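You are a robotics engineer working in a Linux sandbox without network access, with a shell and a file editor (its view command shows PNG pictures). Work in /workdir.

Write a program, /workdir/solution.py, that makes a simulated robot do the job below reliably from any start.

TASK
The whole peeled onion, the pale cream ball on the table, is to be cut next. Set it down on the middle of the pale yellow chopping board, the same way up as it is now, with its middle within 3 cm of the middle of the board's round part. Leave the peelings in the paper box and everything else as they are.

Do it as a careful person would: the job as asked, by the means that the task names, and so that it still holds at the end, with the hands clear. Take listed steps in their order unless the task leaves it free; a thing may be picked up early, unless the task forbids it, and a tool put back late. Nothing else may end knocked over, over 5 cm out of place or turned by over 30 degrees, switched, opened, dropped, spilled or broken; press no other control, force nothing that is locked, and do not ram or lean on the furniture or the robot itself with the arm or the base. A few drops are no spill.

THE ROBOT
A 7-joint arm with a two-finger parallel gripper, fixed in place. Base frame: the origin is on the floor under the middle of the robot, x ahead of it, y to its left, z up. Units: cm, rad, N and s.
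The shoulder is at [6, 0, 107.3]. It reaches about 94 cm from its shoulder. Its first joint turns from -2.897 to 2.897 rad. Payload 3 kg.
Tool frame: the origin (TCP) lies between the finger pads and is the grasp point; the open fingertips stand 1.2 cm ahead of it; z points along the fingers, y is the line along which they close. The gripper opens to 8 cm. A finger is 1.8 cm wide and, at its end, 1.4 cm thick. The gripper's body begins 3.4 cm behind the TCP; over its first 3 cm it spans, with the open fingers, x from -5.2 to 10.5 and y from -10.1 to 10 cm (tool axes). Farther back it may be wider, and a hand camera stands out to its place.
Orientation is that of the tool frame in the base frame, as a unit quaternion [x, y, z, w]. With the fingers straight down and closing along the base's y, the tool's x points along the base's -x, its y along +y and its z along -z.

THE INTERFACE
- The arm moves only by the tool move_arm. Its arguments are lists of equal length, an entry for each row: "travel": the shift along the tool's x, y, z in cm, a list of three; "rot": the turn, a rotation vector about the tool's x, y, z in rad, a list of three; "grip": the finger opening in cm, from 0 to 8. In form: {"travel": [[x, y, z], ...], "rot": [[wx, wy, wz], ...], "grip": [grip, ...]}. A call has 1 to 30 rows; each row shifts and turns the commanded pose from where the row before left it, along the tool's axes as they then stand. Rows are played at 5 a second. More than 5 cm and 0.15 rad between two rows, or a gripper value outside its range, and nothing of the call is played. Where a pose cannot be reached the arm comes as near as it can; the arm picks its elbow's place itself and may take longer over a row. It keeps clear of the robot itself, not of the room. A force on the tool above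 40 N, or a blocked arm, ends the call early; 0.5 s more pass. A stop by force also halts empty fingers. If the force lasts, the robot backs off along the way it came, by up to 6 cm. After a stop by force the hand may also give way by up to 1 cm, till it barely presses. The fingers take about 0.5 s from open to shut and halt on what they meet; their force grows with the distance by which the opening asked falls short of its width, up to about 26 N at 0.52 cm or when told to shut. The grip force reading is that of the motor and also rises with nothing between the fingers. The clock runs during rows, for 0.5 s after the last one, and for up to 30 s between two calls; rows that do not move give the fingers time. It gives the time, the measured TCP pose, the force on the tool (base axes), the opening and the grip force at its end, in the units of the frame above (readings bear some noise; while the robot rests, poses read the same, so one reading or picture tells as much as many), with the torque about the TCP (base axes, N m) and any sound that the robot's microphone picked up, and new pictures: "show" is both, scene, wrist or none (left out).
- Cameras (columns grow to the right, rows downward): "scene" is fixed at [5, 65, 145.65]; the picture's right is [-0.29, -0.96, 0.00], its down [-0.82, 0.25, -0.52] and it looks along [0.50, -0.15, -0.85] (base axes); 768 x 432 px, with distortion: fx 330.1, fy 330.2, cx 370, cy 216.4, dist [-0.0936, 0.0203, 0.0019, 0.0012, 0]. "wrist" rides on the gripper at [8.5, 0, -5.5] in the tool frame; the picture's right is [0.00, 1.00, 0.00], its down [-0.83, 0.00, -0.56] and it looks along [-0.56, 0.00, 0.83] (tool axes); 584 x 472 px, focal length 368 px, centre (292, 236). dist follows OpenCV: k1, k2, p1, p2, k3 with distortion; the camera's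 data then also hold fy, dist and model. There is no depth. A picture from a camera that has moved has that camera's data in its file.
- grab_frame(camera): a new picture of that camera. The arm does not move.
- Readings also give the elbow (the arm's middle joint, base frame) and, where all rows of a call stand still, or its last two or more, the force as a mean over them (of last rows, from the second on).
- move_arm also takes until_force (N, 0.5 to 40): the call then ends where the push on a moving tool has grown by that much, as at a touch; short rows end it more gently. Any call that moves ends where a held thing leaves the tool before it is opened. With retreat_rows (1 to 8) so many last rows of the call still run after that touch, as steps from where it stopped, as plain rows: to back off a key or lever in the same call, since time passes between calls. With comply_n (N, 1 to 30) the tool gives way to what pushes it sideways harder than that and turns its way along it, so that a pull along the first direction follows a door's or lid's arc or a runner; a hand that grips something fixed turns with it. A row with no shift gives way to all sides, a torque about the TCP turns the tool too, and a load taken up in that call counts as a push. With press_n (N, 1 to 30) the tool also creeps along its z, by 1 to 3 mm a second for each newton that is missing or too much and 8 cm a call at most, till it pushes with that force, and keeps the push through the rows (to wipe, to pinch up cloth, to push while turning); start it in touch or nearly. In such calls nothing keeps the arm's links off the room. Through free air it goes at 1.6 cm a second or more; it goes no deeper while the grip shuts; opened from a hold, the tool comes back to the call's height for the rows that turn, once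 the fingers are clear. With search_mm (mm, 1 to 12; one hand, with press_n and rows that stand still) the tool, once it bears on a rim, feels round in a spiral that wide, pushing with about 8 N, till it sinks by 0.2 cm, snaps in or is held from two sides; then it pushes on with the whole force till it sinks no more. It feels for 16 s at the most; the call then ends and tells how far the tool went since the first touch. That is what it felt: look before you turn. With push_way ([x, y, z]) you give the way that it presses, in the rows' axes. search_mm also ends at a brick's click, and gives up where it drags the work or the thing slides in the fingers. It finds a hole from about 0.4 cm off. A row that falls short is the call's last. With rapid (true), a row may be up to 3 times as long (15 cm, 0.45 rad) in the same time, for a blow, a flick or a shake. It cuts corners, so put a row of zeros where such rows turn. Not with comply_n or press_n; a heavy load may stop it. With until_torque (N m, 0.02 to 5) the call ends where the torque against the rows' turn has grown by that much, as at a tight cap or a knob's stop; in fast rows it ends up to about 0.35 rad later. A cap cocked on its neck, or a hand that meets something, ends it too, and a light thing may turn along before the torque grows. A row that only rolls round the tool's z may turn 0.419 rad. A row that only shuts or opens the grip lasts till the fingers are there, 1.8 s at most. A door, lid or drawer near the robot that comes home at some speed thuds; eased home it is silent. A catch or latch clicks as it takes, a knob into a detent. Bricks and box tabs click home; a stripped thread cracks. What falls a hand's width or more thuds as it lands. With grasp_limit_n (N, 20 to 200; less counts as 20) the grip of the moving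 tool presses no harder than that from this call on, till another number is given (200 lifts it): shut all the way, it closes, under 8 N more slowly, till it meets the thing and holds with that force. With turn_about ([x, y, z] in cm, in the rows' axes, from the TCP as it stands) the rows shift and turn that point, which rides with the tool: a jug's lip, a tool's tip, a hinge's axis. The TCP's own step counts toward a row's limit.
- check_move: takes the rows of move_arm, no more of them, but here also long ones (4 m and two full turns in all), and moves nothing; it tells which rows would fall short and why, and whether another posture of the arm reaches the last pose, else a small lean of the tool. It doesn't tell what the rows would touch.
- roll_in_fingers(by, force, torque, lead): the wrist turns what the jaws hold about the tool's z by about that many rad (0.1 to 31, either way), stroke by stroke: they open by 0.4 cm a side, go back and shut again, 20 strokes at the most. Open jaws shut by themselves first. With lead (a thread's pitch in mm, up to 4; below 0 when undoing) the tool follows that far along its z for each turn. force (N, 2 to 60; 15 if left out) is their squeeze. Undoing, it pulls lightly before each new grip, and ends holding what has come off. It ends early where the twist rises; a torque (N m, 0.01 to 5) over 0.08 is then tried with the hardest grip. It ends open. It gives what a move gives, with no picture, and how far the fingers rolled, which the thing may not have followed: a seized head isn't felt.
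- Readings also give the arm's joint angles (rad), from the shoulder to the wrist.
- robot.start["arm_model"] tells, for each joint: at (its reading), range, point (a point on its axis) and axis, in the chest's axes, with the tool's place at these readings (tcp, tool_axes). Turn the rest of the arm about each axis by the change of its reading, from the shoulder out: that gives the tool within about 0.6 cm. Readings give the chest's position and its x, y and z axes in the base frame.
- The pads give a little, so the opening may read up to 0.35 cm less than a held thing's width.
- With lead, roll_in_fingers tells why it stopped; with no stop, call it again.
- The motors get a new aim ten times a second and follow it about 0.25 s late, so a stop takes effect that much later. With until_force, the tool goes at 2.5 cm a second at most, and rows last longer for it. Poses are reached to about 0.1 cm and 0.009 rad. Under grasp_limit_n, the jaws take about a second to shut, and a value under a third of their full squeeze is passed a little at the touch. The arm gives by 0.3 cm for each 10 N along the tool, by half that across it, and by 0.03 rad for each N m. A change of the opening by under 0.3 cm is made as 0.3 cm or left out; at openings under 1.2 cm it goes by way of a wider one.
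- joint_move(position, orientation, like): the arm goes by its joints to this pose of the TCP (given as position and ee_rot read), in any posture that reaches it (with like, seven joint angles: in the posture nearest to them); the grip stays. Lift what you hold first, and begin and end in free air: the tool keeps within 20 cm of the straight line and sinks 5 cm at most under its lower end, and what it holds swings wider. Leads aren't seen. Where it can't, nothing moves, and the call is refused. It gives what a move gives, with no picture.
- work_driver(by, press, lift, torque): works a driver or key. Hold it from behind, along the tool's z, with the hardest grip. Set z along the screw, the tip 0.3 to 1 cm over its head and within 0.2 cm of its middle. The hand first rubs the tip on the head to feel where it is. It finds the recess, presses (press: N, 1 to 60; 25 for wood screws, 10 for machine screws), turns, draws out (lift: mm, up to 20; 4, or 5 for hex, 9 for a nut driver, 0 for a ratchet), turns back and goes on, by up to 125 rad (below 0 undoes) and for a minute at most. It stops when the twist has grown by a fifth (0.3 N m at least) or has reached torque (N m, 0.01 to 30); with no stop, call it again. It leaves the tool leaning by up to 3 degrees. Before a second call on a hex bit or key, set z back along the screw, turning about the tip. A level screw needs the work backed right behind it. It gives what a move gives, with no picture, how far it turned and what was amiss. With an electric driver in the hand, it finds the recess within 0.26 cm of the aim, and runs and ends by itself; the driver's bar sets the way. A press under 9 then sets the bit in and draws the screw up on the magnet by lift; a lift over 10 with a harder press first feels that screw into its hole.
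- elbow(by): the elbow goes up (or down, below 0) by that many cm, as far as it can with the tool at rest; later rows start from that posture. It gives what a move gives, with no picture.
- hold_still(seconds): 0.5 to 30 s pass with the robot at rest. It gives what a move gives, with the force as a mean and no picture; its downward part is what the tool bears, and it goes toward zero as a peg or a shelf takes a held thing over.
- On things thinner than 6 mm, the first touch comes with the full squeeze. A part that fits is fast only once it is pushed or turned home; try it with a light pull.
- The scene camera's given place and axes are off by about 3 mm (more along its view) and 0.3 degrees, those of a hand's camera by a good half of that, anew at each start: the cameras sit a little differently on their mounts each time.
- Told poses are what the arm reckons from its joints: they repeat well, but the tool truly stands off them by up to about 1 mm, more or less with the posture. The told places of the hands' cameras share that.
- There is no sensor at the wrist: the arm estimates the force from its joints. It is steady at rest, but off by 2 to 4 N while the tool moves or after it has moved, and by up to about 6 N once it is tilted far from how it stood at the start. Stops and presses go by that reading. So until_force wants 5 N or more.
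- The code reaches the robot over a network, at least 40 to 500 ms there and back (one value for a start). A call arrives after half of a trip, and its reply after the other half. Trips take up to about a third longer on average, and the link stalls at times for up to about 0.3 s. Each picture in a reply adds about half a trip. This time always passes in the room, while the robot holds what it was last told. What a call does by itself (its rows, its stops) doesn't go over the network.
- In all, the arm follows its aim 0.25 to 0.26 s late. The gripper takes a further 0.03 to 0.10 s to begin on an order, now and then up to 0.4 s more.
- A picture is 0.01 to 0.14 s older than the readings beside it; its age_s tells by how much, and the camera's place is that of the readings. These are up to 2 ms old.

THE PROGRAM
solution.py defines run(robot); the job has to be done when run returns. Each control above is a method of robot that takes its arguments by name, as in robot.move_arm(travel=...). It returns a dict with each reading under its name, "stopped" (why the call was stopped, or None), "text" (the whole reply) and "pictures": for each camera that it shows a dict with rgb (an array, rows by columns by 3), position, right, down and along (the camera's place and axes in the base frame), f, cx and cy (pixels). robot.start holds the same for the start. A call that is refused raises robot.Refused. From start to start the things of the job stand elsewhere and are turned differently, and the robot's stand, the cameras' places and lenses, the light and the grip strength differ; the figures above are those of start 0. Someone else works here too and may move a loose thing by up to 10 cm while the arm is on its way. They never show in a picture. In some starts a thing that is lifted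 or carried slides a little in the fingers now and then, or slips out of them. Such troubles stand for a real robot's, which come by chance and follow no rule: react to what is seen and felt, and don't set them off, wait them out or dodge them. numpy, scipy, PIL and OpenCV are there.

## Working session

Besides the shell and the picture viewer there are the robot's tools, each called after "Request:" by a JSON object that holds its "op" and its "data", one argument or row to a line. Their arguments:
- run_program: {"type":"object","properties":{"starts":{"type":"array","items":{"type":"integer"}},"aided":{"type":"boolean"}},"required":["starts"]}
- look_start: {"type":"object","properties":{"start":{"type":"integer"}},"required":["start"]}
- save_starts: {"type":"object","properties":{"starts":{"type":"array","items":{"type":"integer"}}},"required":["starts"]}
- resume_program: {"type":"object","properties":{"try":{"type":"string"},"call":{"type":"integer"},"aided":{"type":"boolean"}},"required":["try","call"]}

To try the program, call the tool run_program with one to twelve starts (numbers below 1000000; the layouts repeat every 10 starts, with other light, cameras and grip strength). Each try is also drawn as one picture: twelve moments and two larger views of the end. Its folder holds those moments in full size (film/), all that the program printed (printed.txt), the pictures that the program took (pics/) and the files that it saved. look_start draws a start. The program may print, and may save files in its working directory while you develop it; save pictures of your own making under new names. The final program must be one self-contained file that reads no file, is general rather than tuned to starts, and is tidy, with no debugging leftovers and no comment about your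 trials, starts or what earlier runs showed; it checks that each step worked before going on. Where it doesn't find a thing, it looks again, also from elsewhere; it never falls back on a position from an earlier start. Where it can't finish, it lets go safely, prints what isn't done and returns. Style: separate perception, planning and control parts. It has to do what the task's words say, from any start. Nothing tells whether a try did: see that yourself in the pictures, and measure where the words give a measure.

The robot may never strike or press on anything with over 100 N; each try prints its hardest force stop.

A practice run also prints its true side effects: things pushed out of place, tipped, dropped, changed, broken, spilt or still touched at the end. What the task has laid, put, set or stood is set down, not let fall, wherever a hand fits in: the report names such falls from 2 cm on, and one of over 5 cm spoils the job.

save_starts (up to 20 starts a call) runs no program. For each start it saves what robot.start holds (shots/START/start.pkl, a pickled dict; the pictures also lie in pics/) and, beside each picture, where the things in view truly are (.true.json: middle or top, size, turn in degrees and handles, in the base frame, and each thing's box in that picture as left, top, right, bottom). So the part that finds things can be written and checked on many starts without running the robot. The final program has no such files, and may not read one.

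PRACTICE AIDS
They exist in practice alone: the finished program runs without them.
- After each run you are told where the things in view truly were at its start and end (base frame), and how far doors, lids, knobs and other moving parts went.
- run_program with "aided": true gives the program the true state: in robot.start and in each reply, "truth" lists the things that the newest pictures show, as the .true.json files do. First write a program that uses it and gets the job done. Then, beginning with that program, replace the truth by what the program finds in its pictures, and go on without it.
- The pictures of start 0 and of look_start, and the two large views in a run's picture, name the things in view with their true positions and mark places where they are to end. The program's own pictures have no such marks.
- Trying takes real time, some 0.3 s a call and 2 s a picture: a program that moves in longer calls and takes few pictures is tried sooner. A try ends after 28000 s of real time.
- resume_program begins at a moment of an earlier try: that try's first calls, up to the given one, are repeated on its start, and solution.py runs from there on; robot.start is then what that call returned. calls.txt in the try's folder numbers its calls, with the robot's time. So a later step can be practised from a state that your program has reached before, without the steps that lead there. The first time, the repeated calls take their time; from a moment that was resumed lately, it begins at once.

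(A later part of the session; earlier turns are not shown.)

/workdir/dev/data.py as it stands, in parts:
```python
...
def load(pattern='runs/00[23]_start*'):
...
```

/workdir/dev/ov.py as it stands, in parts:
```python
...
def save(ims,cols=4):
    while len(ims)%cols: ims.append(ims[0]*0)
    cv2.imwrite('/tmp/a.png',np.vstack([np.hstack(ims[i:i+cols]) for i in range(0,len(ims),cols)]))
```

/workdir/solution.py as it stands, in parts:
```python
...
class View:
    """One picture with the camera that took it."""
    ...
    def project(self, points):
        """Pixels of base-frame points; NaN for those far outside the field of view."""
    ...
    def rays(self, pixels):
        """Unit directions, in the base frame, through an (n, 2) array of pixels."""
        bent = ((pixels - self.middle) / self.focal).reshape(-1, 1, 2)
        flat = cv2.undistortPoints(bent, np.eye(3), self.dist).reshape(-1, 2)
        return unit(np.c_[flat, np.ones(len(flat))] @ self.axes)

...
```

View /tmp/m.png

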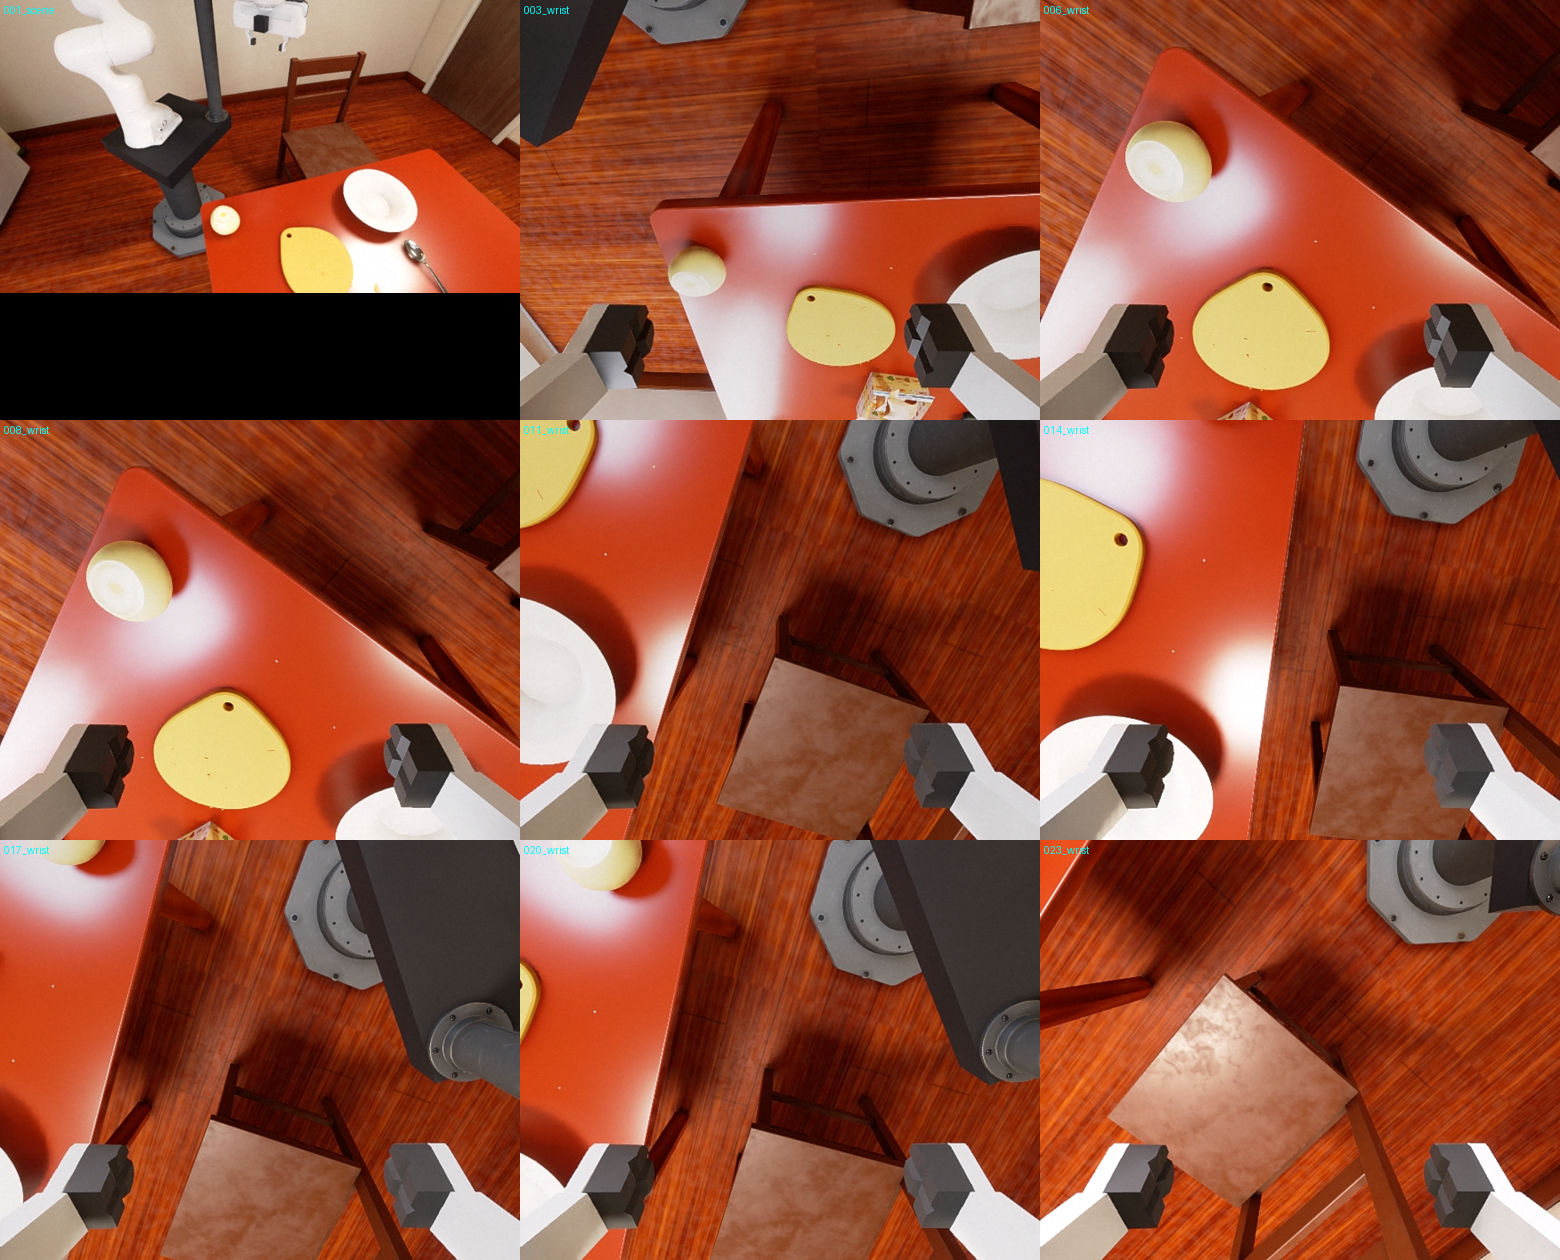

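Request:
{"op": "save_starts", "data": {
  "starts": [7565]
}}

```text
shots/7565: start.pkl, pics/000_scene.true.json, pics/000_wrist.true.json
```

```bash
cd /workdir; python - <<'E'
import pickle,glob,json,numpy as np
for d in sorted(glob.glob('shots/*'),key=lambda s:int(s.split('/')[1])):
    s=pickle.load(open(d+'/start.pkl','rb'))
    T=json.load(open(d+'/pics/000_scene.true.json'))['things']
    on=[t for t in T if t['name']=='peeled onion']
    print(d, s['position'], s['joint angles'], 'cam', s['pictures']['scene']['position'], 'onion', on[0]['centre'] if on else None)
print(s.keys()); print(s['text']); print(s['arm_model'])
E
for d in runs/00[89]_*; do python -c "
import json,sys
d='$d'
a=json.load(open(d+'/pics/000_wrist.json')); b=json.load(open(d+'/pics/000_scene.json'))
print(d,a['position'],b['position'])"; done
```

```text
shots/0 [51.75, 17.95, 98.67] [0.372, -0.054, 0.002, 2.368, 0.002, 0.829, 0.374] cam [  5.    65.   145.65] onion [37.9, 55.2, 74.9]
shots/1 [35.61, 32.98, 103.99] [0.869, -0.276, -0.03, 2.457, -0.009, 0.96, 0.848] cam [  5.    50.   129.65] onion [35.9, 61.0, 74.9]
shots/2 [9.62, 53.23, 105.44] [1.484, -0.026, 0.017, 2.145, 0.002, 1.019, 1.499] cam [ 40.    65.   129.66] onion [31.5, 53.5, 74.9]
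shots/3 [-19.25, 50.48, 101.48] [2.211, 0.11, -0.182, 2.082, 0.024, 0.951, 2.018] cam [ 22.    50.   129.66] onion [5.6, 52.7, 74.9]
shots/4 [13.43, 42.06, 97.7] [1.374, -0.22, 0.023, 2.583, 0.009, 0.782, 1.391] cam [ 40.    65.   129.65] onion [26.9, 49.0, 74.9]
shots/5 [38.06, 30.07, 99.67] [0.738, -0.222, 0.016, 2.525, 0.005, 0.84, 0.749] cam [  5.    65.   145.65] onion [19.3, 45.2, 74.9]
shots/6 [8.03, 41.48, 102.29] [1.199, -0.354, 0.316, 2.562, 0.136, 0.925, 1.415] cam [ 22.    50.   129.65] onion [17.5, 47.9, 74.9]
shots/7 [8.18, 51.61, 96.92] [1.525, 0.044, 0.002, 2.3, 0.0, 0.798, 1.531] cam [ 40.    65.   129.65] onion [23.0, 46.4, 74.9]
shots/8 [41.74, 37.28, 99.78] [0.794, -0.002, 0.012, 2.274, 0.0, 0.871, 0.806] cam [ 22.    65.   129.65] onion [31.0, 48.6, 74.9]
shots/9 [8.47, 40.51, 97.56] [1.244, -0.295, 0.272, 2.651, 0.112, 0.778, 1.426] cam [ 40.    65.   145.66] onion [31.0, 61.2, 74.9]
shots/10 [38.69, 33.77, 106.29] [0.799, -0.222, 0.002, 2.34, 0.0, 1.023, 0.799] cam [  5.    65.   145.65] onion [37.9, 55.2, 74.9]
shots/11 [4.61, 48.98, 98.58] [1.335, -0.059, 0.262, 2.375, 0.021, 0.826, 1.583] cam [ 40.    65.   129.66] onion [35.9, 61.0, 74.9]
shots/12 [37.6, 32.83, 105.53] [0.799, -0.257, 0.003, 2.396, 0.002, 1.002, 0.803] cam [  5.    65.   129.66] onion [31.5, 53.5, 74.9]
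shots/13 [-11.18, 38.96, 96.72] [1.841, -0.209, 0.147, 2.601, 0.044, 0.749, 1.955] cam [ 40.    65.   145.66] onion [5.6, 52.7, 74.9]
shots/14 [30.54, 41.75, 96.94] [1.031, -0.045, 0.007, 2.41, 0.0, 0.778, 1.04] cam [  5.    65.   129.66] onion [26.9, 49.0, 74.9]
shots/15 [21.6, 39.52, 98.03] [1.185, -0.236, 0.009, 2.588, 0.003, 0.789, 1.19] cam [  5.    50.   129.65] onion [19.3, 45.2, 74.9]
shots/16 [24.03, 40.36, 101.12] [1.134, -0.237, 0.016, 2.499, 0.003, 0.88, 1.145] cam [ 40.    50.   129.66] onion [17.5, 47.9, 74.9]
shots/17 [-15.84, 33.91, 105.69] [1.0, -0.836, 1.004, 2.496, 0.714, 1.271, 1.56] cam [ 40.    50.   145.66] onion [23.0, 46.4, 74.9]
shots/18 [19.67, 34.93, 99.65] [1.176, -0.428, 0.021, 2.719, 0.012, 0.85, 1.189] cam [ 40.    65.   129.66] onion [31.0, 48.6, 74.9]
shots/19 [17.58, 40.44, 102.15] [1.264, -0.321, 0.028, 2.552, 0.012, 0.909, 1.281] cam [  5.    65.   129.65] onion [31.0, 61.2, 74.9]
shots/7565 [-18.88, 36.5, 105.54] [0.958, -0.693, 1.084, 2.398, 0.651, 1.197, 1.656] cam [ 40.    65.   129.66] onion [19.3, 45.2, 74.9]
dict_keys(['stopped', 'text', 'time_s', 'position', 'ee_rot', 'ft_force', 'ft_torque', 'opening', 'grasp_force', 'joint angles', 'elbow', 'chest position', 'chest axes', 'pictures', 'arm_model'])
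time_s: 0.0
position: [-18.88, 36.5, 105.54]
ee_rot: [0.0, 1.0, 0.0, 0.0]
ft_force: [0.0, 0.0, 0.0]
ft_torque: [0.0, 0.0, 0.0]
opening: 8.0
grasp_force: 0.0
joint angles: [0.958, -0.693, 1.084, 2.398, 0.651, 1.197, 1.656]
elbow: [-9.81, -9.9, 134.12]
chest position: [0.02, -0.02, 107.31]
chest axes: [[1.0, 0.0, 0.0], [0.0, 1.0, 0.0], [0.0, 0.0, 1.0]]
{'at': [0.95853, -0.69202, 1.08402, 2.39738, 0.65083, 1.19747, 1.65667], 'range': [[-2.86234, 2.86234], [-1.72788, 1.72788], [-2.86234, 2.86234], [0.10472, 3.03687], [-2.86234, 2.86234], [-0.57596, 3.12414], [-3.64774, 2.07694]], 'point': [[6.0, 0.0, 0.0], [6.0, 0.0, 0.0], [-5.59, -16.5, 24.33], [-9.85, -9.88, 26.79], [-18.1, 27.71, 18.92], [-18.1, 27.71, 18.92], [-18.86, 36.48, 8.23]], 'axis': [[0.0, 0.0, 1.0], [-0.8183, 0.5748, 0.0], [-0.3668, -0.5222, 0.7699], [-0.774, -0.288, -0.564], [-0.0799, 0.9279, -0.3642], [-0.9963, -0.0856, 0.0004], [-0.0004, 0.0006, -1.0]], 'slides': [False, False, False, False, False, False, False], 'tcp': [-18.86, 36.49, -1.77], 'tool_axes': [[-1.0, 0.0001, 0.0004], [0.0001, 1.0, 0.0006], [-0.0004, 0.0006, -1.0]]}
runs/008_start101 [-7.43, 51.84, 110.89] [40.0, 65.0, 145.65]
runs/008_start112 [7.96, 46.26, 107.66] [40.0, 65.0, 129.65]
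runs/008_start123 [-10.9, 40.87, 103.48] [22.0, 65.0, 129.66]
runs/008_start134 [29.35, 41.15, 109.65] [5.0, 50.0, 129.66]
runs/008_start145 [-20.37, 42.95, 101.49] [40.0, 65.0, 129.66]
runs/008_start156 [-12.89, 40.9, 106.06] [40.0, 65.0, 145.66]
runs/008_start167 [0.23, 43.43, 110.3] [40.0, 65.0, 145.65]
runs/008_start178 [34.94, 34.61, 101.97] [5.0, 65.0, 129.65]
runs/008_start189 [17.88, 37.69, 104.94] [5.0, 65.0, 145.66]
runs/008_start190 [-21.03, 41.07, 100.88] [40.0, 50.0, 129.65]
runs/009_start10898 [35.01, 21.2, 104.3] [5.0, 65.0, 129.66]
runs/009_start11909 [30.77, 26.86, 108.29] [5.0, 50.0, 129.65]
runs/009_start2010 [-1.55, 43.35, 105.98] [22.0, 65.0, 129.65]
runs/009_start3121 [15.16, 43.14, 111.77] [5.0, 65.0, 129.66]
runs/009_start4232 [-4.68, 42.59, 101.96] [40.0, 65.0, 145.66]
runs/009_start5343 [-5.02, 37.57, 107.13] [22.0, 65.0, 129.65]
runs/009_start6454 [21.12, 36.68, 103.4] [5.0, 50.0, 129.66]
runs/009_start7565 [-27.25, 36.55, 111.05] [40.0, 65.0, 129.66]
runs/009_start8676 [-14.18, 42.78, 106.38] [40.0, 50.0, 129.65]
runs/009_start9787 [32.85, 37.73, 106.83] [22.0, 65.0, 145.66]
```

```bash
cd /workdir; python - <<'E'
from PIL import Image, ImageDraw
import glob
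names=['shots/7565','shots/17','shots/13','shots/3','runs/008_start145','runs/008_start190','shots/11','shots/18']
W=Image.new('RGB',(2*768,4*432))
for i,n in enumerate(names):
    im=Image.open(n+'/pics/000_scene.png').convert('RGB')
    ImageDraw.Draw(im).text((4,4),n,fill=(0,255,255))
    W.paste(im,((i%2)*768,(i//2)*432))
W.save('/tmp/m.png')
E
```

```text
(no output)
```

View /tmp/m.png

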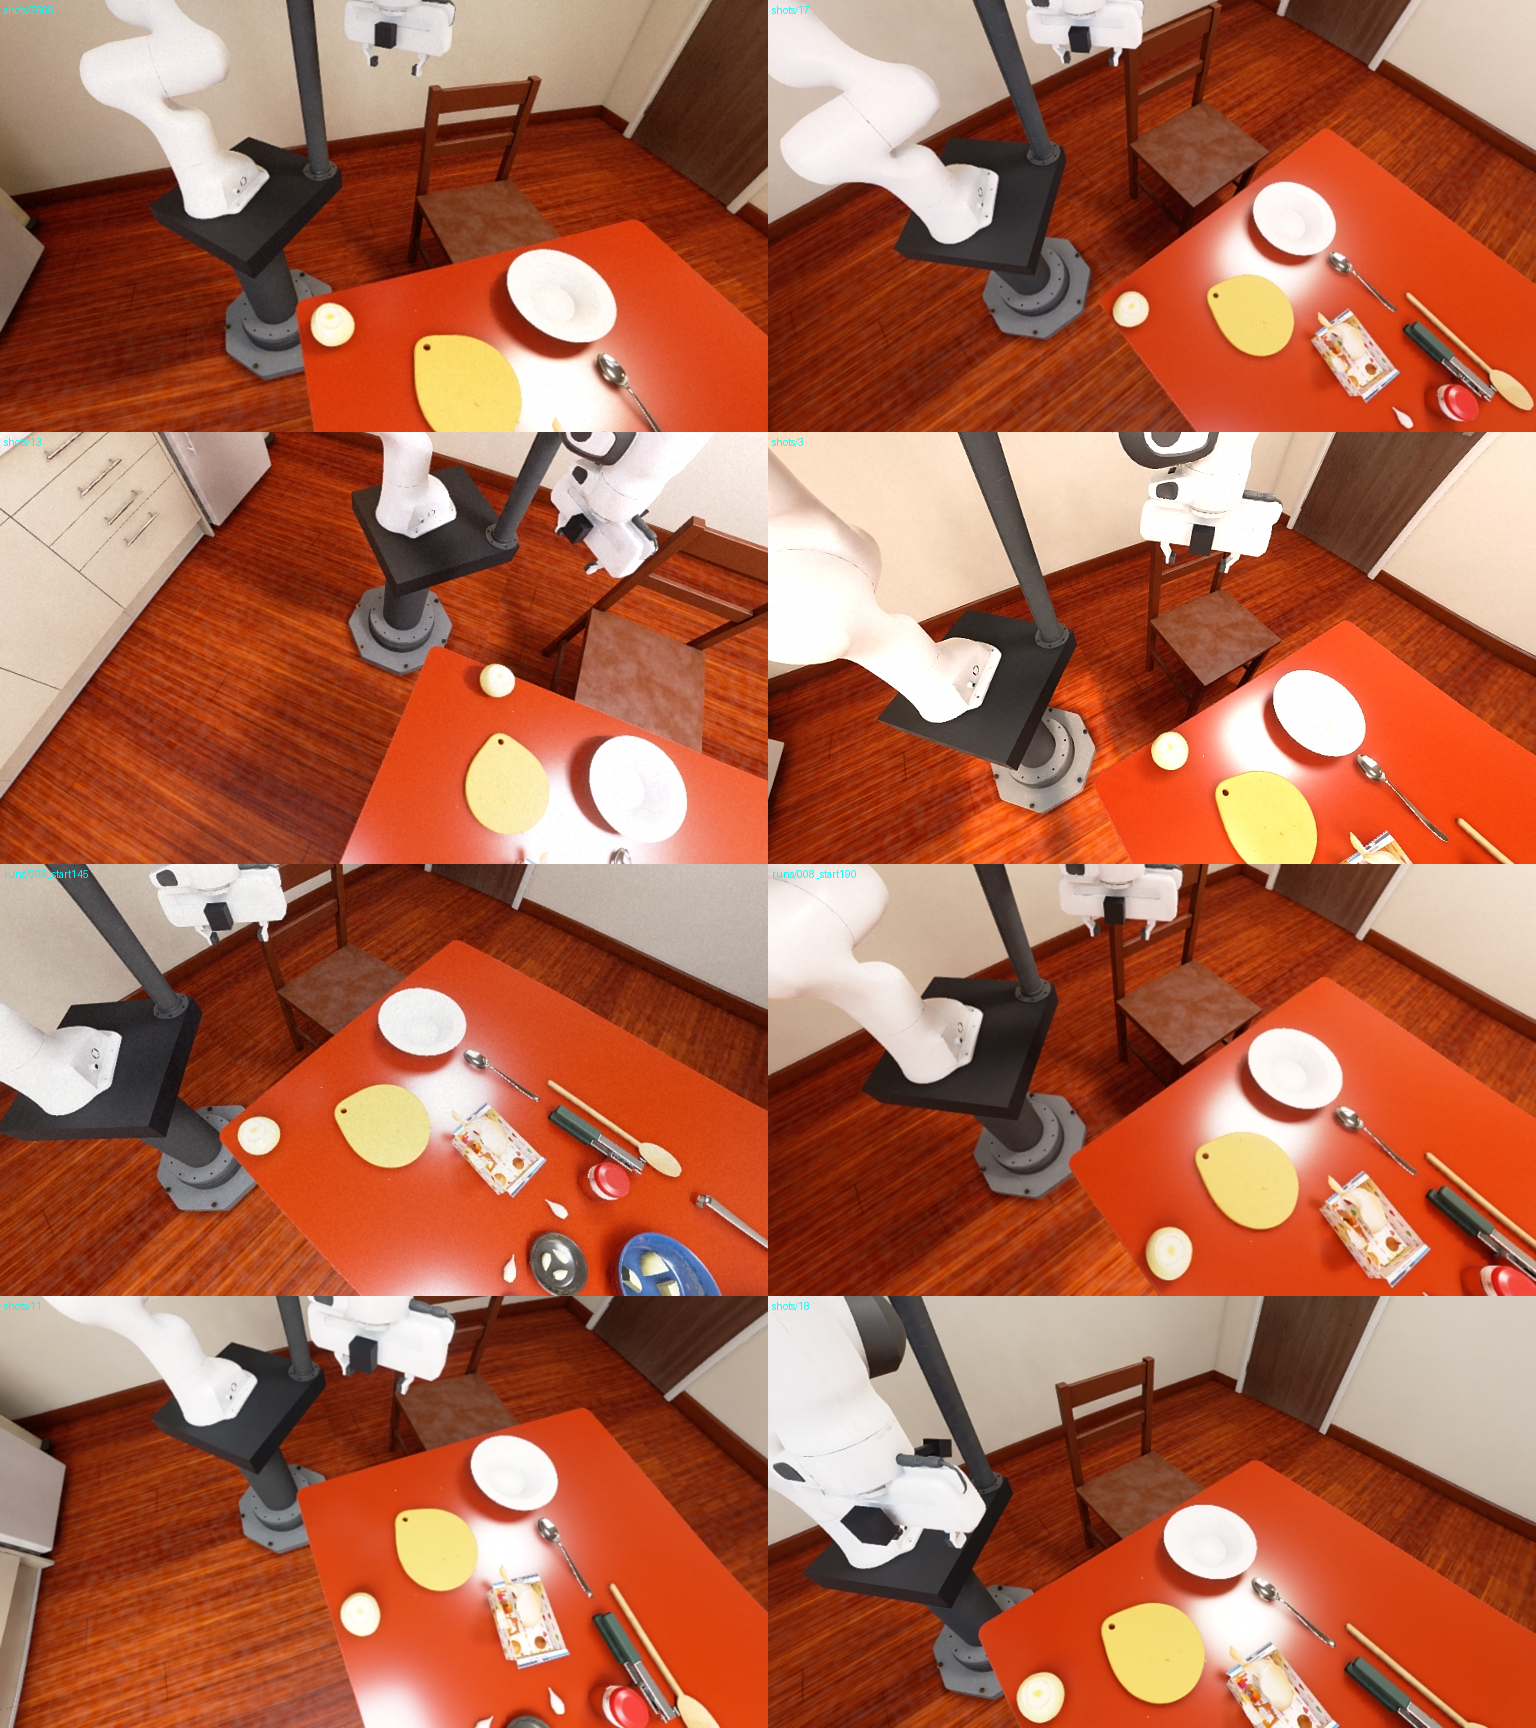

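```bash
cd /workdir; cat > dev/mast.py <<'E'
import json,numpy as np,cv2
from solution import View
def view(n):
    j=json.load(open(n+'/pics/000_scene.json')); j['rgb']=cv2.imread(n+'/pics/000_scene.png')[...,::-1]; return View(j)
obs={'shots/7565':(319,173),'shots/17':(275,156),'shots/13':(502,103),'shots/3':(284,205),'runs/008_start145':(174,143),'runs/008_start190':(265,128),'shots/11':(304,77)}
A=np.zeros((3,3));b=np.zeros(3)
for n,p in obs.items():
    v=view(n); r=v.rays(np.array([p],float))[0]; M=np.eye(3)-np.outer(r,r); A+=M; b+=M@v.origin
X=np.linalg.solve(A,b); print(X)
for n,p in obs.items():
    v=view(n); print(n,p,v.project(X).round(0),[v.project(np.r_[X[:2],z]).round(0) for z in (100,110,120)])
E
PYTHONPATH=. python dev/mast.py
python - <<'E'
import json,glob
for f in sorted(glob.glob('/workdir/runs/009_start7565/pics/*wrist.json'))[:36]:
    j=json.load(open(f)); print(f[-14:-5],j['position'],end=' | ')
E
ls runs/009_start7565/film
```

```text
000_wrist [-27.25, 36.55, 111.05] | 003_wrist [-14.06, 36.61, 106.76] | 006_wrist [3.02, 39.13, 102.22] | 008_wrist [2.99, 39.11, 102.22] | 011_wrist [-2.94, 47.33, 108.92] | 014_wrist [5.04, 46.71, 105.81] | 017_wrist [1.87, 33.98, 108.9] | 020_wrist [4.1, 35.26, 107.81] | 023_wrist [-22.69, 43.8, 109.01] | 026_wrist [6.63, 44.98, 102.46] | 029_wrist [6.63, 44.98, 102.45] | 032_wrist [6.63, 44.98, 102.45] | 035_wrist [-2.74, 55.61, 108.99] | 038_wrist [9.11, 50.76, 104.43] | 041_wrist [2.39, 41.59, 108.98] | 044_wrist [5.46, 42.08, 107.68] | 047_wrist [-25.62, 51.61, 108.88] | 050_wrist [8.51, 46.93, 101.88] | 053_wrist [8.48, 46.93, 101.88] | 056_wrist [8.48, 46.93, 101.88] | 059_wrist [13.45, 46.52, 100.93] | 062_wrist [-2.89, 47.35, 108.98] | 065_wrist [15.19, 46.27, 101.56] | 068_wrist [17.34, 45.88, 99.87] |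 070_wrist [17.34, 45.88, 99.88] | 071_wrist [17.34, 45.88, 99.88] | 074_wrist [17.34, 45.88, 99.88] | 078_wrist [17.55, 45.84, 99.87] | 081_wrist [17.55, 45.83, 99.87] | 083_wrist [17.6, 46.11, 100.0] | 087_wrist [17.75, 46.03, 99.84] | 090_wrist [17.75, 46.03, 99.84] | 092_wrist [17.75, 46.03, 99.84] | 096_wrist [17.75, 46.03, 99.84] | 099_wrist [17.75, 46.03, 99.84] | 101_wrist [17.75, 46.03, 99.84] | 00_0s.png
01_14s.png
02_22s.png
03_37s.png
04_52s.png
05_60s.png
06_71s.png
07_84s.png
08_98s.png
09_121s.png
10_143s.png
11_161s.pngTraceback (most recent call last):
  File "/workdir/dev/mast.py", line 1, in <module>
    import json,numpy as np,cv2
ModuleNotFoundError: No module named 'cv2'
```

Request:
{"op": "save_starts", "data": {
  "starts": [300,301,302,303,304,305,306,307,308,309,310,311,312,313,314,315,316,317,318,319]
}}

```text
shots/300: start.pkl, pics/000_scene.true.json, pics/000_wrist.true.json
shots/301: start.pkl, pics/000_scene.true.json, pics/000_wrist.true.json
shots/302: start.pkl, pics/000_scene.true.json, pics/000_wrist.true.json
shots/303: start.pkl, pics/000_scene.true.json, pics/000_wrist.true.json
shots/304: start.pkl, pics/000_scene.true.json, pics/000_wrist.true.json
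shots/305: start.pkl, pics/000_scene.true.json, pics/000_wrist.true.json
shots/306: start.pkl, pics/000_scene.true.json, pics/000_wrist.true.json
shots/307: start.pkl, pics/000_scene.true.json, pics/000_wrist.true.json
shots/308: start.pkl, pics/000_scene.true.json, pics/000_wrist.true.json
shots/309: start.pkl, pics/000_scene.true.json, pics/000_wrist.true.json
shots/310: start.pkl, pics/000_scene.true.json, pics/000_wrist.true.json
shots/311: start.pkl, pics/000_scene.true.json, pics/000_wrist.true.json
shots/312: start.pkl, pics/000_scene.true.json, pics/000_wrist.true.json
shots/313: start.pkl, pics/000_scene.true.json, pics/000_wrist.true.json
shots/314: start.pkl, pics/000_scene.true.json, pics/000_wrist.true.json
shots/315: start.pkl, pics/000_scene.true.json, pics/000_wrist.true.json
shots/316: start.pkl, pics/000_scene.true.json, pics/000_wrist.true.json
shots/317: start.pkl, pics/000_scene.true.json, pics/000_wrist.true.json
shots/318: start.pkl, pics/000_scene.true.json, pics/000_wrist.true.json
shots/319: start.pkl, pics/000_scene.true.json, pics/000_wrist.true.json
```

Request:
{"op": "save_starts", "data": {
  "starts": [320,321,322,323,324,325,326,327,328,329,330,331,332,333,334,335,336,337,338,339]
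}}

```text
shots/320: start.pkl, pics/000_scene.true.json, pics/000_wrist.true.json
shots/321: start.pkl, pics/000_scene.true.json, pics/000_wrist.true.json
shots/322: start.pkl, pics/000_scene.true.json, pics/000_wrist.true.json
shots/323: start.pkl, pics/000_scene.true.json, pics/000_wrist.true.json
shots/324: start.pkl, pics/000_scene.true.json, pics/000_wrist.true.json
shots/325: start.pkl, pics/000_scene.true.json, pics/000_wrist.true.json
shots/326: start.pkl, pics/000_scene.true.json, pics/000_wrist.true.json
shots/327: start.pkl, pics/000_scene.true.json, pics/000_wrist.true.json
shots/328: start.pkl, pics/000_scene.true.json, pics/000_wrist.true.json
shots/329: start.pkl, pics/000_scene.true.json, pics/000_wrist.true.json
shots/330: start.pkl, pics/000_scene.true.json, pics/000_wrist.true.json
shots/331: start.pkl, pics/000_scene.true.json, pics/000_wrist.true.json
shots/332: start.pkl, pics/000_scene.true.json, pics/000_wrist.true.json
shots/333: start.pkl, pics/000_scene.true.json, pics/000_wrist.true.json
shots/334: start.pkl, pics/000_scene.true.json, pics/000_wrist.true.json
shots/335: start.pkl, pics/000_scene.true.json, pics/000_wrist.true.json
shots/336: start.pkl, pics/000_scene.true.json, pics/000_wrist.true.json
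shots/337: start.pkl, pics/000_scene.true.json, pics/000_wrist.true.json
shots/338: start.pkl, pics/000_scene.true.json, pics/000_wrist.true.json
shots/339: start.pkl, pics/000_scene.true.json, pics/000_wrist.true.json
```

Request:
{"op": "save_starts", "data": {
  "starts": [340,341,342,343,344,345,346,347,348,349,350,351,352,353,354,355,356,357,358,359]
}}

```text
shots/340: start.pkl, pics/000_scene.true.json, pics/000_wrist.true.json
shots/341: start.pkl, pics/000_scene.true.json, pics/000_wrist.true.json
shots/342: start.pkl, pics/000_scene.true.json, pics/000_wrist.true.json
shots/343: start.pkl, pics/000_scene.true.json, pics/000_wrist.true.json
shots/344: start.pkl, pics/000_scene.true.json, pics/000_wrist.true.json
shots/345: start.pkl, pics/000_scene.true.json, pics/000_wrist.true.json
shots/346: start.pkl, pics/000_scene.true.json, pics/000_wrist.true.json
shots/347: start.pkl, pics/000_scene.true.json, pics/000_wrist.true.json
shots/348: start.pkl, pics/000_scene.true.json, pics/000_wrist.true.json
shots/349: start.pkl, pics/000_scene.true.json, pics/000_wrist.true.json
shots/350: start.pkl, pics/000_scene.true.json, pics/000_wrist.true.json
shots/351: start.pkl, pics/000_scene.true.json, pics/000_wrist.true.json
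shots/352: start.pkl, pics/000_scene.true.json, pics/000_wrist.true.json
shots/353: start.pkl, pics/000_scene.true.json, pics/000_wrist.true.json
shots/354: start.pkl, pics/000_scene.true.json, pics/000_wrist.true.json
shots/355: start.pkl, pics/000_scene.true.json, pics/000_wrist.true.json
shots/356: start.pkl, pics/000_scene.true.json, pics/000_wrist.true.json
shots/357: start.pkl, pics/000_scene.true.json, pics/000_wrist.true.json
shots/358: start.pkl, pics/000_scene.true.json, pics/000_wrist.true.json
shots/359: start.pkl, pics/000_scene.true.json, pics/000_wrist.true.json
```

```bash
cd /workdir; echo $PYTHONPATH; PYTHONPATH=$PYTHONPATH:. python dev/mast.py
python - <<'E'
import pickle,glob,json,numpy as np
rows=[]
for d in sorted(glob.glob('shots/*'),key=lambda s:int(s.split('/')[1])):
    s=pickle.load(open(d+'/start.pkl','rb'))
    p=s['position']; rows.append((np.arctan2(p[1],p[0]-6),d,p,s['joint angles'],s['elbow'],s['ee_rot']))
rows.sort(key=lambda r:-r[0])
for r in rows[:32]: print('%.2f'%r[0],*r[1:5])
print(len(rows), rows[-1])
print(min(r[2][2] for r in rows),max(r[2][2] for r in rows))
E
```

```text
[-17.12460388  16.24321144  73.04590393]
shots/7565 (319, 173) [319. 172.] [array([306.,  75.]), array([301.,  28.]), array([294., -28.])]
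shots/17 (275, 156) [274. 155.] [array([245.,  74.]), array([229.,  31.]), array([210., -24.])]
shots/13 (502, 103) [501. 104.] [array([543.,  17.]), array([565., -31.]), array([596., -93.])]
shots/3 (284, 205) [285. 204.] [array([252., 118.]), array([233.,  67.]), array([209.,  -2.])]
runs/008_start145 (174, 143) [174. 146.] [array([103.,  48.]), array([ 60., -10.]), array([ -21., -108.])]
runs/008_start190 (265, 128) [266. 127.] [array([229.,  24.]), array([209., -35.]), array([ 180., -116.])]
shots/11 (304, 77) [304.  77.] [array([280., -25.]), array([267., -84.]), array([ 245., -175.])]
2.27 shots/343 [-26.03, 38.03, 105.1] [0.826, -0.606, 1.302, 2.232, 0.637, 1.173, 1.794] [-10.79, -6.49, 134.51]
2.17 shots/7565 [-18.88, 36.5, 105.54] [0.958, -0.693, 1.084, 2.398, 0.651, 1.197, 1.656] [-9.81, -9.9, 134.12]
2.14 shots/17 [-15.84, 33.91, 105.69] [1.0, -0.836, 1.004, 2.496, 0.714, 1.271, 1.56] [-10.9, -13.49, 131.8]
2.03 shots/3 [-19.25, 50.48, 101.48] [2.211, 0.11, -0.182, 2.082, 0.024, 0.951, 2.018] [0.3, 10.1, 137.79]
2.03 shots/324 [-14.21, 41.25, 99.55] [2.011, -0.161, 0.016, 2.464, 0.003, 0.84, 2.023] [4.61, 2.71, 139.81]
2.02 shots/309 [-15.6, 45.16, 105.56] [1.745, -0.127, 0.265, 2.253, 0.04, 1.012, 1.988] [3.21, 3.51, 139.7]
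2.00 shots/336 [-15.15, 45.73, 100.98] [1.265, -0.075, 0.733, 2.304, 0.065, 0.895, 1.957] [1.92, 5.21, 139.29]
1.99 shots/13 [-11.18, 38.96, 96.72] [1.841, -0.209, 0.147, 2.601, 0.044, 0.749, 1.955] [4.49, 0.97, 139.91]
1.97 shots/334 [-14.04, 47.74, 102.62] [0.949, -0.072, 1.009, 2.236, 0.073, 0.946, 1.911] [1.62, 5.78, 139.09]
1.94 shots/320 [-8.46, 37.83, 96.32] [1.744, -0.265, 0.199, 2.667, 0.077, 0.737, 1.878] [4.5, -0.8, 139.91]
1.93 shots/353 [-12.9, 49.87, 99.2] [1.979, 0.052, -0.047, 2.222, 0.003, 0.867, 1.932] [2.41, 9.22, 138.39]
1.93 shots/329 [-10.73, 44.74, 100.4] [1.147, -0.169, 0.773, 2.395, 0.154, 0.874, 1.812] [0.88, 2.8, 139.4]
1.91 shots/344 [-12.59, 52.21, 100.33] [2.161, 0.098, -0.253, 2.135, 0.031, 0.911, 1.892] [1.6, 10.28, 138.0]
1.89 shots/321 [-7.21, 40.41, 101.13] [1.342, -0.337, 0.539, 2.546, 0.218, 0.899, 1.719] [0.99, -2.71, 139.5]
1.87 shots/306 [-6.53, 40.53, 100.28] [1.295, -0.33, 0.574, 2.56, 0.232, 0.874, 1.695] [0.7, -2.3, 139.41]
1.84 shots/345 [-7.2, 46.99, 100.05] [0.586, -0.264, 1.236, 2.356, 0.319, 0.899, 1.607] [-3.0, 3.39, 138.52]
1.78 shots/316 [-2.0, 37.89, 100.11] [1.236, -0.457, 0.552, 2.667, 0.302, 0.895, 1.55] [-0.59, -5.8, 138.79]
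1.76 shots/315 [-1.39, 38.62, 104.31] [1.213, -0.508, 0.525, 2.588, 0.29, 1.019, 1.527] [-1.09, -7.1, 138.4]
1.74 shots/319 [-1.46, 44.62, 105.98] [0.881, -0.394, 0.803, 2.388, 0.325, 1.058, 1.48] [-2.99, -1.5, 138.71]
1.69 shots/339 [0.05, 48.35, 101.67] [0.85, -0.166, 0.829, 2.346, 0.154, 0.915, 1.578] [1.6, 4.19, 139.39]
1.64 shots/333 [3.09, 44.19, 95.37] [1.093, -0.15, 0.552, 2.555, 0.119, 0.717, 1.55] [3.2, 4.01, 139.59]
1.62 shots/302 [3.78, 40.98, 102.02] [1.126, -0.396, 0.492, 2.578, 0.23, 0.93, 1.445] [0.08, -3.3, 139.29]
1.60 shots/11 [4.61, 48.98, 98.58] [1.335, -0.059, 0.262, 2.375, 0.021, 0.826, 1.583] [5.32, 6.41, 139.3]
1.55 shots/311 [6.87, 54.34, 97.42] [1.56, 0.106, -0.007, 2.201, 0.002, 0.834, 1.552] [6.21, 11.6, 137.82]
1.55 shots/347 [7.13, 51.01, 97.2] [1.546, 0.021, 0.002, 2.32, 0.0, 0.801, 1.548] [6.21, 8.91, 138.69]
1.53 shots/7 [8.18, 51.61, 96.92] [1.525, 0.044, 0.002, 2.3, 0.0, 0.798, 1.531] [6.39, 9.59, 138.51]
1.52 shots/6 [8.03, 41.48, 102.29] [1.199, -0.354, 0.316, 2.562, 0.136, 0.925, 1.415] [2.29, -2.5, 139.71]
1.51 shots/9 [8.47, 40.51, 97.56] [1.244, -0.295, 0.272, 2.651, 0.112, 0.778, 1.426] [3.39, -0.8, 139.8]
1.50 shots/2 [9.62, 53.23, 105.44] [1.484, -0.026, 0.017, 2.145, 0.002, 1.019, 1.499] [6.51, 7.43, 139.09]
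1.50 shots/304 [9.18, 44.86, 105.71] [1.269, -0.283, 0.222, 2.41, 0.073, 1.011, 1.442] [3.91, -0.52, 139.91]
1.49 shots/322 [9.55, 43.45, 96.28] [1.29, -0.171, 0.202, 2.571, 0.051, 0.738, 1.45] [5.1, 2.89, 139.8]
1.44 shots/358 [11.95, 44.63, 95.9] [1.332, -0.12, 0.106, 2.529, 0.019, 0.733, 1.424] [6.2, 4.4, 139.69]
81 (np.float64(0.3738939664028491), 'shots/0', [51.75, 17.95, 98.67], [0.372, -0.054, 0.002, 2.368, 0.002, 0.829, 0.374], [12.09, 2.39, 139.3], [0.001, 1.0, 0.0, -0.001])
95.37 106.29
```

```bash
cd /workdir; python - <<'E'
from PIL import Image, ImageDraw
import glob
d='runs/009_start7565/'
names=[d+'film/00_0s.png',d+'film/02_22s.png',d+'film/03_37s.png',d+'film/08_98s.png','shots/343/pics/000_scene.png',d+'film/04_52s.png']
W=Image.new('RGB',(2*768,3*432))
for i,n in enumerate(names):
    im=Image.open(n).convert('RGB'); print(im.size); im=im.resize((768,432))
    ImageDraw.Draw(im).text((4,4),n,fill=(0,0,255))
    W.paste(im,((i%2)*768,(i//2)*432))
W.save('/tmp/m.png')
E
```

```text
(640, 400)
(640, 400)
(640, 400)
(640, 400)
(768, 432)
(640, 400)
```

View /tmp/m.png

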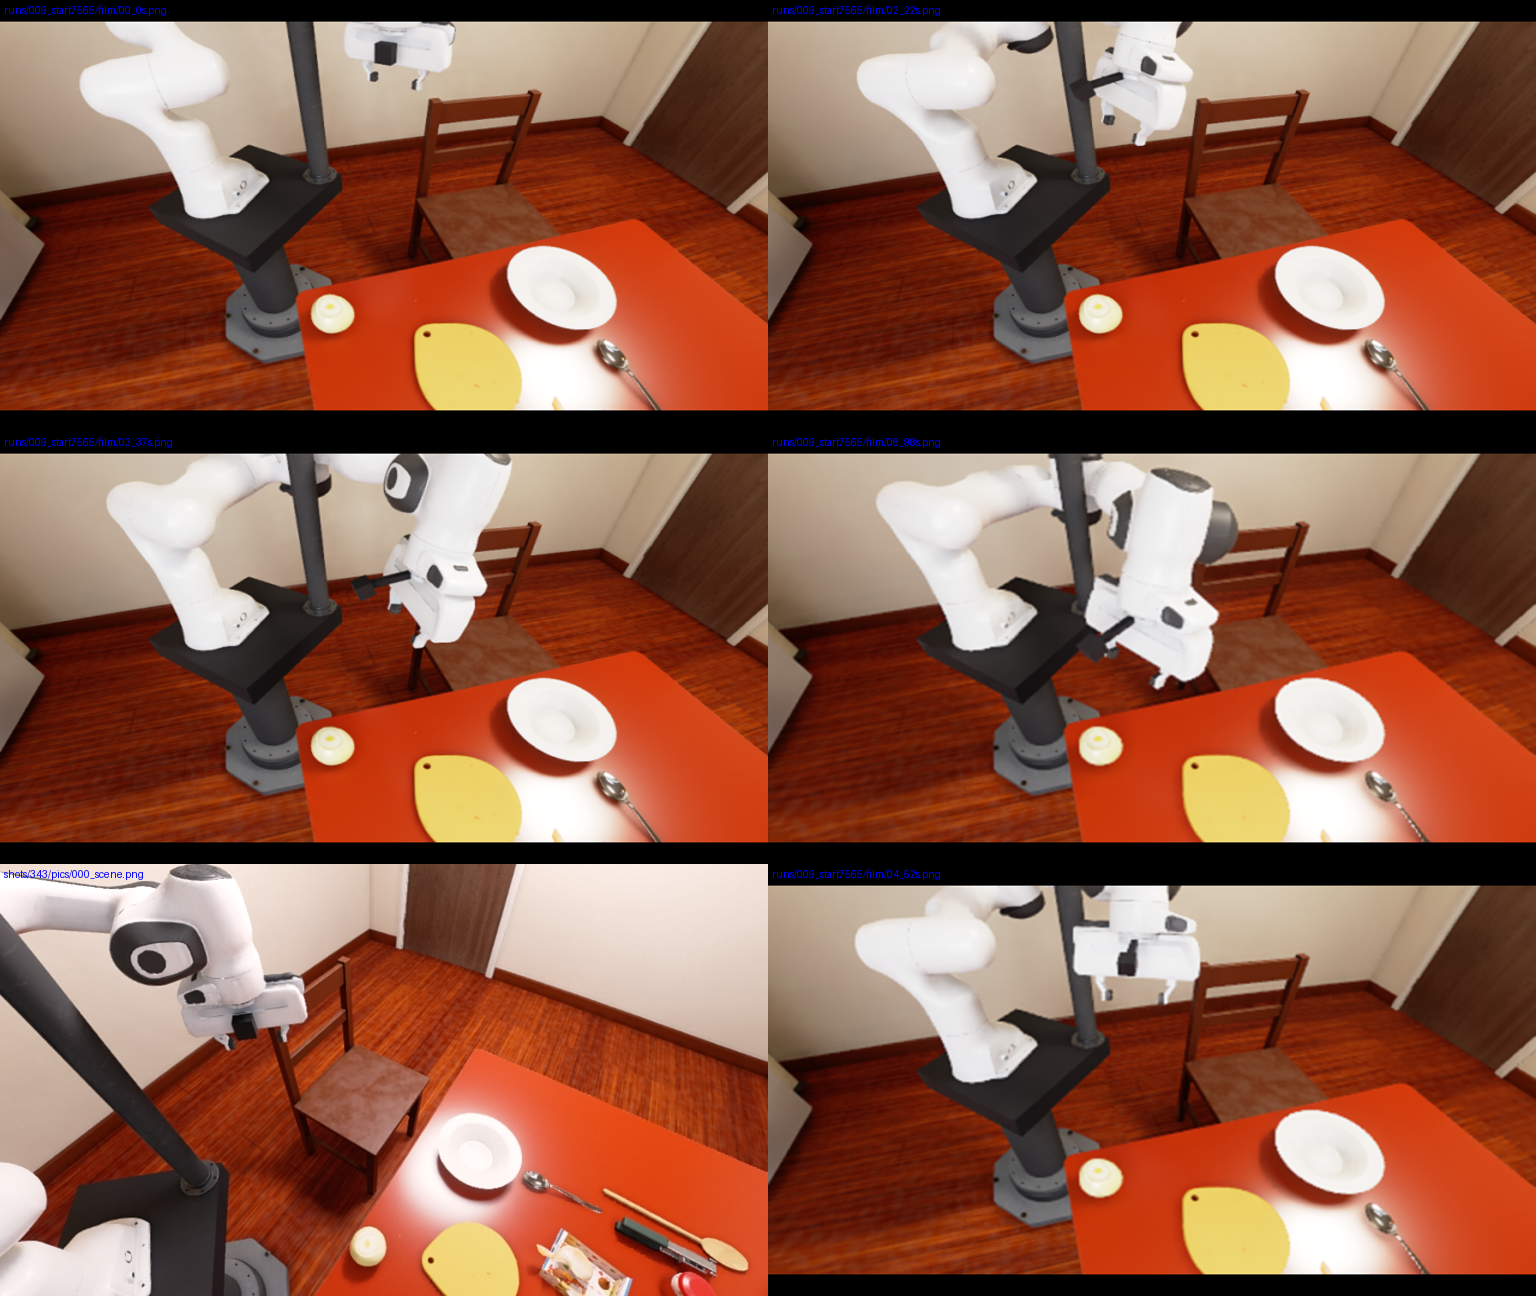

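```bash
cd /workdir; cp solution.py dev/solution_009.py; cat > solution.py <<'E'
import numpy as np
def run(robot):
    def show(r): print(r['time_s'], r['position'], r['joint angles'], r['elbow'], r['stopped'])
    show(robot.start)
    p=np.array(robot.start['position'])
    r=robot.check_move(travel=[[-(22-p[0]),45-p[1],0]],rot=[[0,0,0]],grip=[8]); print(r['text'][:700])
    for pos in ([22,42,102],[22,42,125],[0,40,140],list(p)):
        try:
            r=robot.joint_move(position=[float(v) for v in pos],orientation=[0,1,0,0],like=[float(np.arctan2(pos[1],pos[0]-6)),-0.2,0,2.45,0,0.9,1.2]); show(r); print(r['text'][:300]); break
        except robot.Refused as e: print('refused',pos,e)
E
```

```text
(no output)
```

Request:
{"op": "run_program", "data": {
  "starts": [7565,17,343],
  "aided": true
}}

```text
start 7565: the program ran to its end; ended at 1 s after 5 calls; force stops 0; side effects: none; picture: runs/014_start7565/film.png
truly, at the start (base frame, cm): peeled onion middle [19.3, 45.2, 74.9], turned -95.0 degrees; bamboo chopping board top [16.5, 70.0, 73.0], turned -135.0 degrees
truly, at the end (base frame, cm): peeled onion middle [19.3, 45.2, 74.9], turned -95.0 degrees; bamboo chopping board top [16.5, 70.0, 73.0], turned -135.0 degrees
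0.0 [-18.88, 36.5, 105.54] [0.958, -0.693, 1.084, 2.398, 0.651, 1.197, 1.656] [-9.81, -9.9, 134.12] None
would fall short: row 1 (row 1: the arm would meet the robot's body; short by 29.0 cm and 0.0 rad; another posture of the arm reaches the last pose)
refused [22, 42, 102] it found no way there; nothing moved
refused [22, 42, 125] it found no way there; nothing moved
refused [0, 40, 140] it found no way there; nothing moved
refused [np.float64(-18.88), np.float64(36.5), np.float64(105.54)] it found no way there; nothing moved

start 17: the program ran to its end; ended at 1 s after 5 calls; force stops 0; side effects: none; picture: runs/014_start17/film.png
truly, at the start (base frame, cm): peeled onion middle [23.0, 46.4, 74.9], turned 106.0 degrees; bamboo chopping board top [20.0, 73.5, 73.0], turned -135.0 degrees
truly, at the end (base frame, cm): peeled onion middle [23.0, 46.4, 74.9], turned 106.0 degrees; bamboo chopping board top [20.0, 73.5, 73.0], turned -135.0 degrees
0.0 [-15.84, 33.91, 105.69] [1.0, -0.836, 1.004, 2.496, 0.714, 1.271, 1.56] [-10.9, -13.49, 131.8] None
would fall short: row 1 (row 1: the arm would meet the robot's body; short by 28.3 cm and 0.0 rad; another posture of the arm reaches the last pose)
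refused [22, 42, 102] it found no way there; nothing moved
refused [22, 42, 125] it found no way there; nothing moved
refused [0, 40, 140] it found no way there; nothing moved
refused [np.float64(-15.84), np.float64(33.91), np.float64(105.69)] it found no way there; nothing moved

start 343: the program ran to its end; ended at 1 s after 5 calls; force stops 0; side effects: none; picture: runs/014_start343/film.png
truly, at the start (base frame, cm): peeled onion middle [5.6, 52.7, 74.9], turned -51.0 degrees; bamboo chopping board top [12.9, 73.5, 73.0], turned -135.0 degrees
truly, at the end (base frame, cm): peeled onion middle [5.6, 52.7, 74.9], turned -51.0 degrees; bamboo chopping board top [12.9, 73.5, 73.0], turned -135.0 degrees
0.0 [-26.03, 38.03, 105.1] [0.826, -0.606, 1.302, 2.232, 0.637, 1.173, 1.794] [-10.79, -6.49, 134.51] None
would fall short: row 1 (row 1: the arm would meet the robot's body; short by 30.2 cm and 0.0 rad; another posture of the arm reaches the last pose)
refused [22, 42, 102] it found no way there; nothing moved
refused [22, 42, 125] it found no way there; nothing moved
refused [0, 40, 140] it found no way there; nothing moved
refused [np.float64(-26.03), np.float64(38.03), np.float64(105.1)] it found no way there; nothing moved
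```

```bash
cd /workdir; cat > solution.py <<'E'
import numpy as np
def run(robot):
    def show(r): print(r['time_s'], r['position'], r['joint angles'], r['elbow'], r['stopped'])
    show(robot.start)
    p=np.array(robot.start['position'])
    def chk(tag,pts):
        pts=[p]+[np.array(q,float) for q in pts]
        tr=[((b-a)*[-1,1,-1]).tolist() for a,b in zip(pts,pts[1:])]
        r=robot.check_move(travel=tr,rot=[[0,0,0]]*len(tr),grip=[8]*len(tr)); print(tag,r['text'][:260]); return r
    for h in (120,130,140,150,160):
        r=chk(h,[[p[0],p[1],h],[22,40,h],[22,42,102]])
    for h in (140,150,158):
        r=chk(('in',h),[[p[0],p[1],h-15],[-10,25,h],[20,20,h],[22,42,102]])
    print({k:v for k,v in r.items() if k!='text'})
    # turn the hand camera up toward the mast
    robot.move_arm(travel=[[0,0,-3]]*5+[[0,2,0]]*5,rot=[[0,0,0]]*10,grip=[8]*10)
    r=robot.move_arm(travel=[[0,0,0]]*12,rot=[[0.12,0,0]]*12,grip=[8]*12,show='both'); show(r)
E
```

```text
(no output)
```

Request:
{"op": "run_program", "data": {
  "starts": [7565],
  "aided": true
}}

```text
start 7565: the program ran to its end; ended at 6 s after 10 calls; force stops 0; side effects: none; picture: runs/015_start7565/film.png
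truly, at the start (base frame, cm): peeled onion middle [19.3, 45.2, 74.9], turned -95.0 degrees; bamboo chopping board top [16.5, 70.0, 73.0], turned -135.0 degrees
truly, at the end (base frame, cm): peeled onion middle [19.3, 45.2, 74.9], turned -95.0 degrees; bamboo chopping board top [16.5, 70.0, 73.0], turned -135.0 degrees
0.0 [-18.88, 36.5, 105.54] [0.958, -0.693, 1.084, 2.398, 0.651, 1.197, 1.656] [-9.81, -9.9, 134.12] None
120 would fall short: row 2, 3 (row 2: the arm would meet the robot's body; short by 30.6 cm and 0.0 rad; another posture of the arm reaches the last pose)
130 would fall short: row 1, 2, 3 (row 1: the arm would meet the robot's body; short by 7.5 cm and 0.0 rad; another posture of the arm reaches the last pose)
140 would fall short: row 1, 2, 3 (row 1: the arm would meet the robot's body; short by 17.5 cm and 0.0 rad; another posture of the arm reaches the last pose)
150 would fall short: row 1, 2, 3 (row 1: the arm would meet the robot's body; short by 27.5 cm and 0.0 rad; another posture of the arm reaches the last pose)
160 would fall short: row 1, 2, 3 (row 1: the arm would meet the robot's body; short by 37.4 cm and 0.0 rad; another posture of the arm reaches the last pose)
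('in', 140) would fall short: row 1, 2, 3, 4 (row 1: the arm would meet the robot's body; short by 2.4 cm and 0.0 rad; another posture of the arm reaches the last pose)
('in', 150) would fall short: row 1, 2, 3, 4 (row 1: the arm would meet the robot's body; short by 12.4 cm and 0.0 rad; another posture of the arm reaches the last pose)
('in', 158) would fall short: row 1, 2, 3, 4 (row 1: the arm would meet the robot's body; short by 20.5 cm and 0.0 rad; another posture of the arm reaches the last pose)
{'stopped': None, 'would fall short': "row 1, 2, 3, 4 (row 1: the arm would meet the robot's body; short by 20.5 cm and 0.0 rad; another posture of the arm reaches the last pose)", 'truth': [{'name': 'peeled onion', 'centre': [19.3, 45.2, 74.9], 'size': [7.5, 7.1, 5.7], 'yaw': -95.0, 'tilt': 0, 'foot_top_z': [72.0, 77.7]}, {'name': 'bamboo chopping board', 'top': [16.5, 70.0, 73.0], 'size': [12.4, 12.4], 'yaw': -135.0}], 'pictures': {}}
5.8 [-18.85, 46.46, 120.52] [-0.021, -1.091, 1.159, 1.543, 1.005, 2.185, 1.346] [-20.3, 8.08, 124.81] None
```

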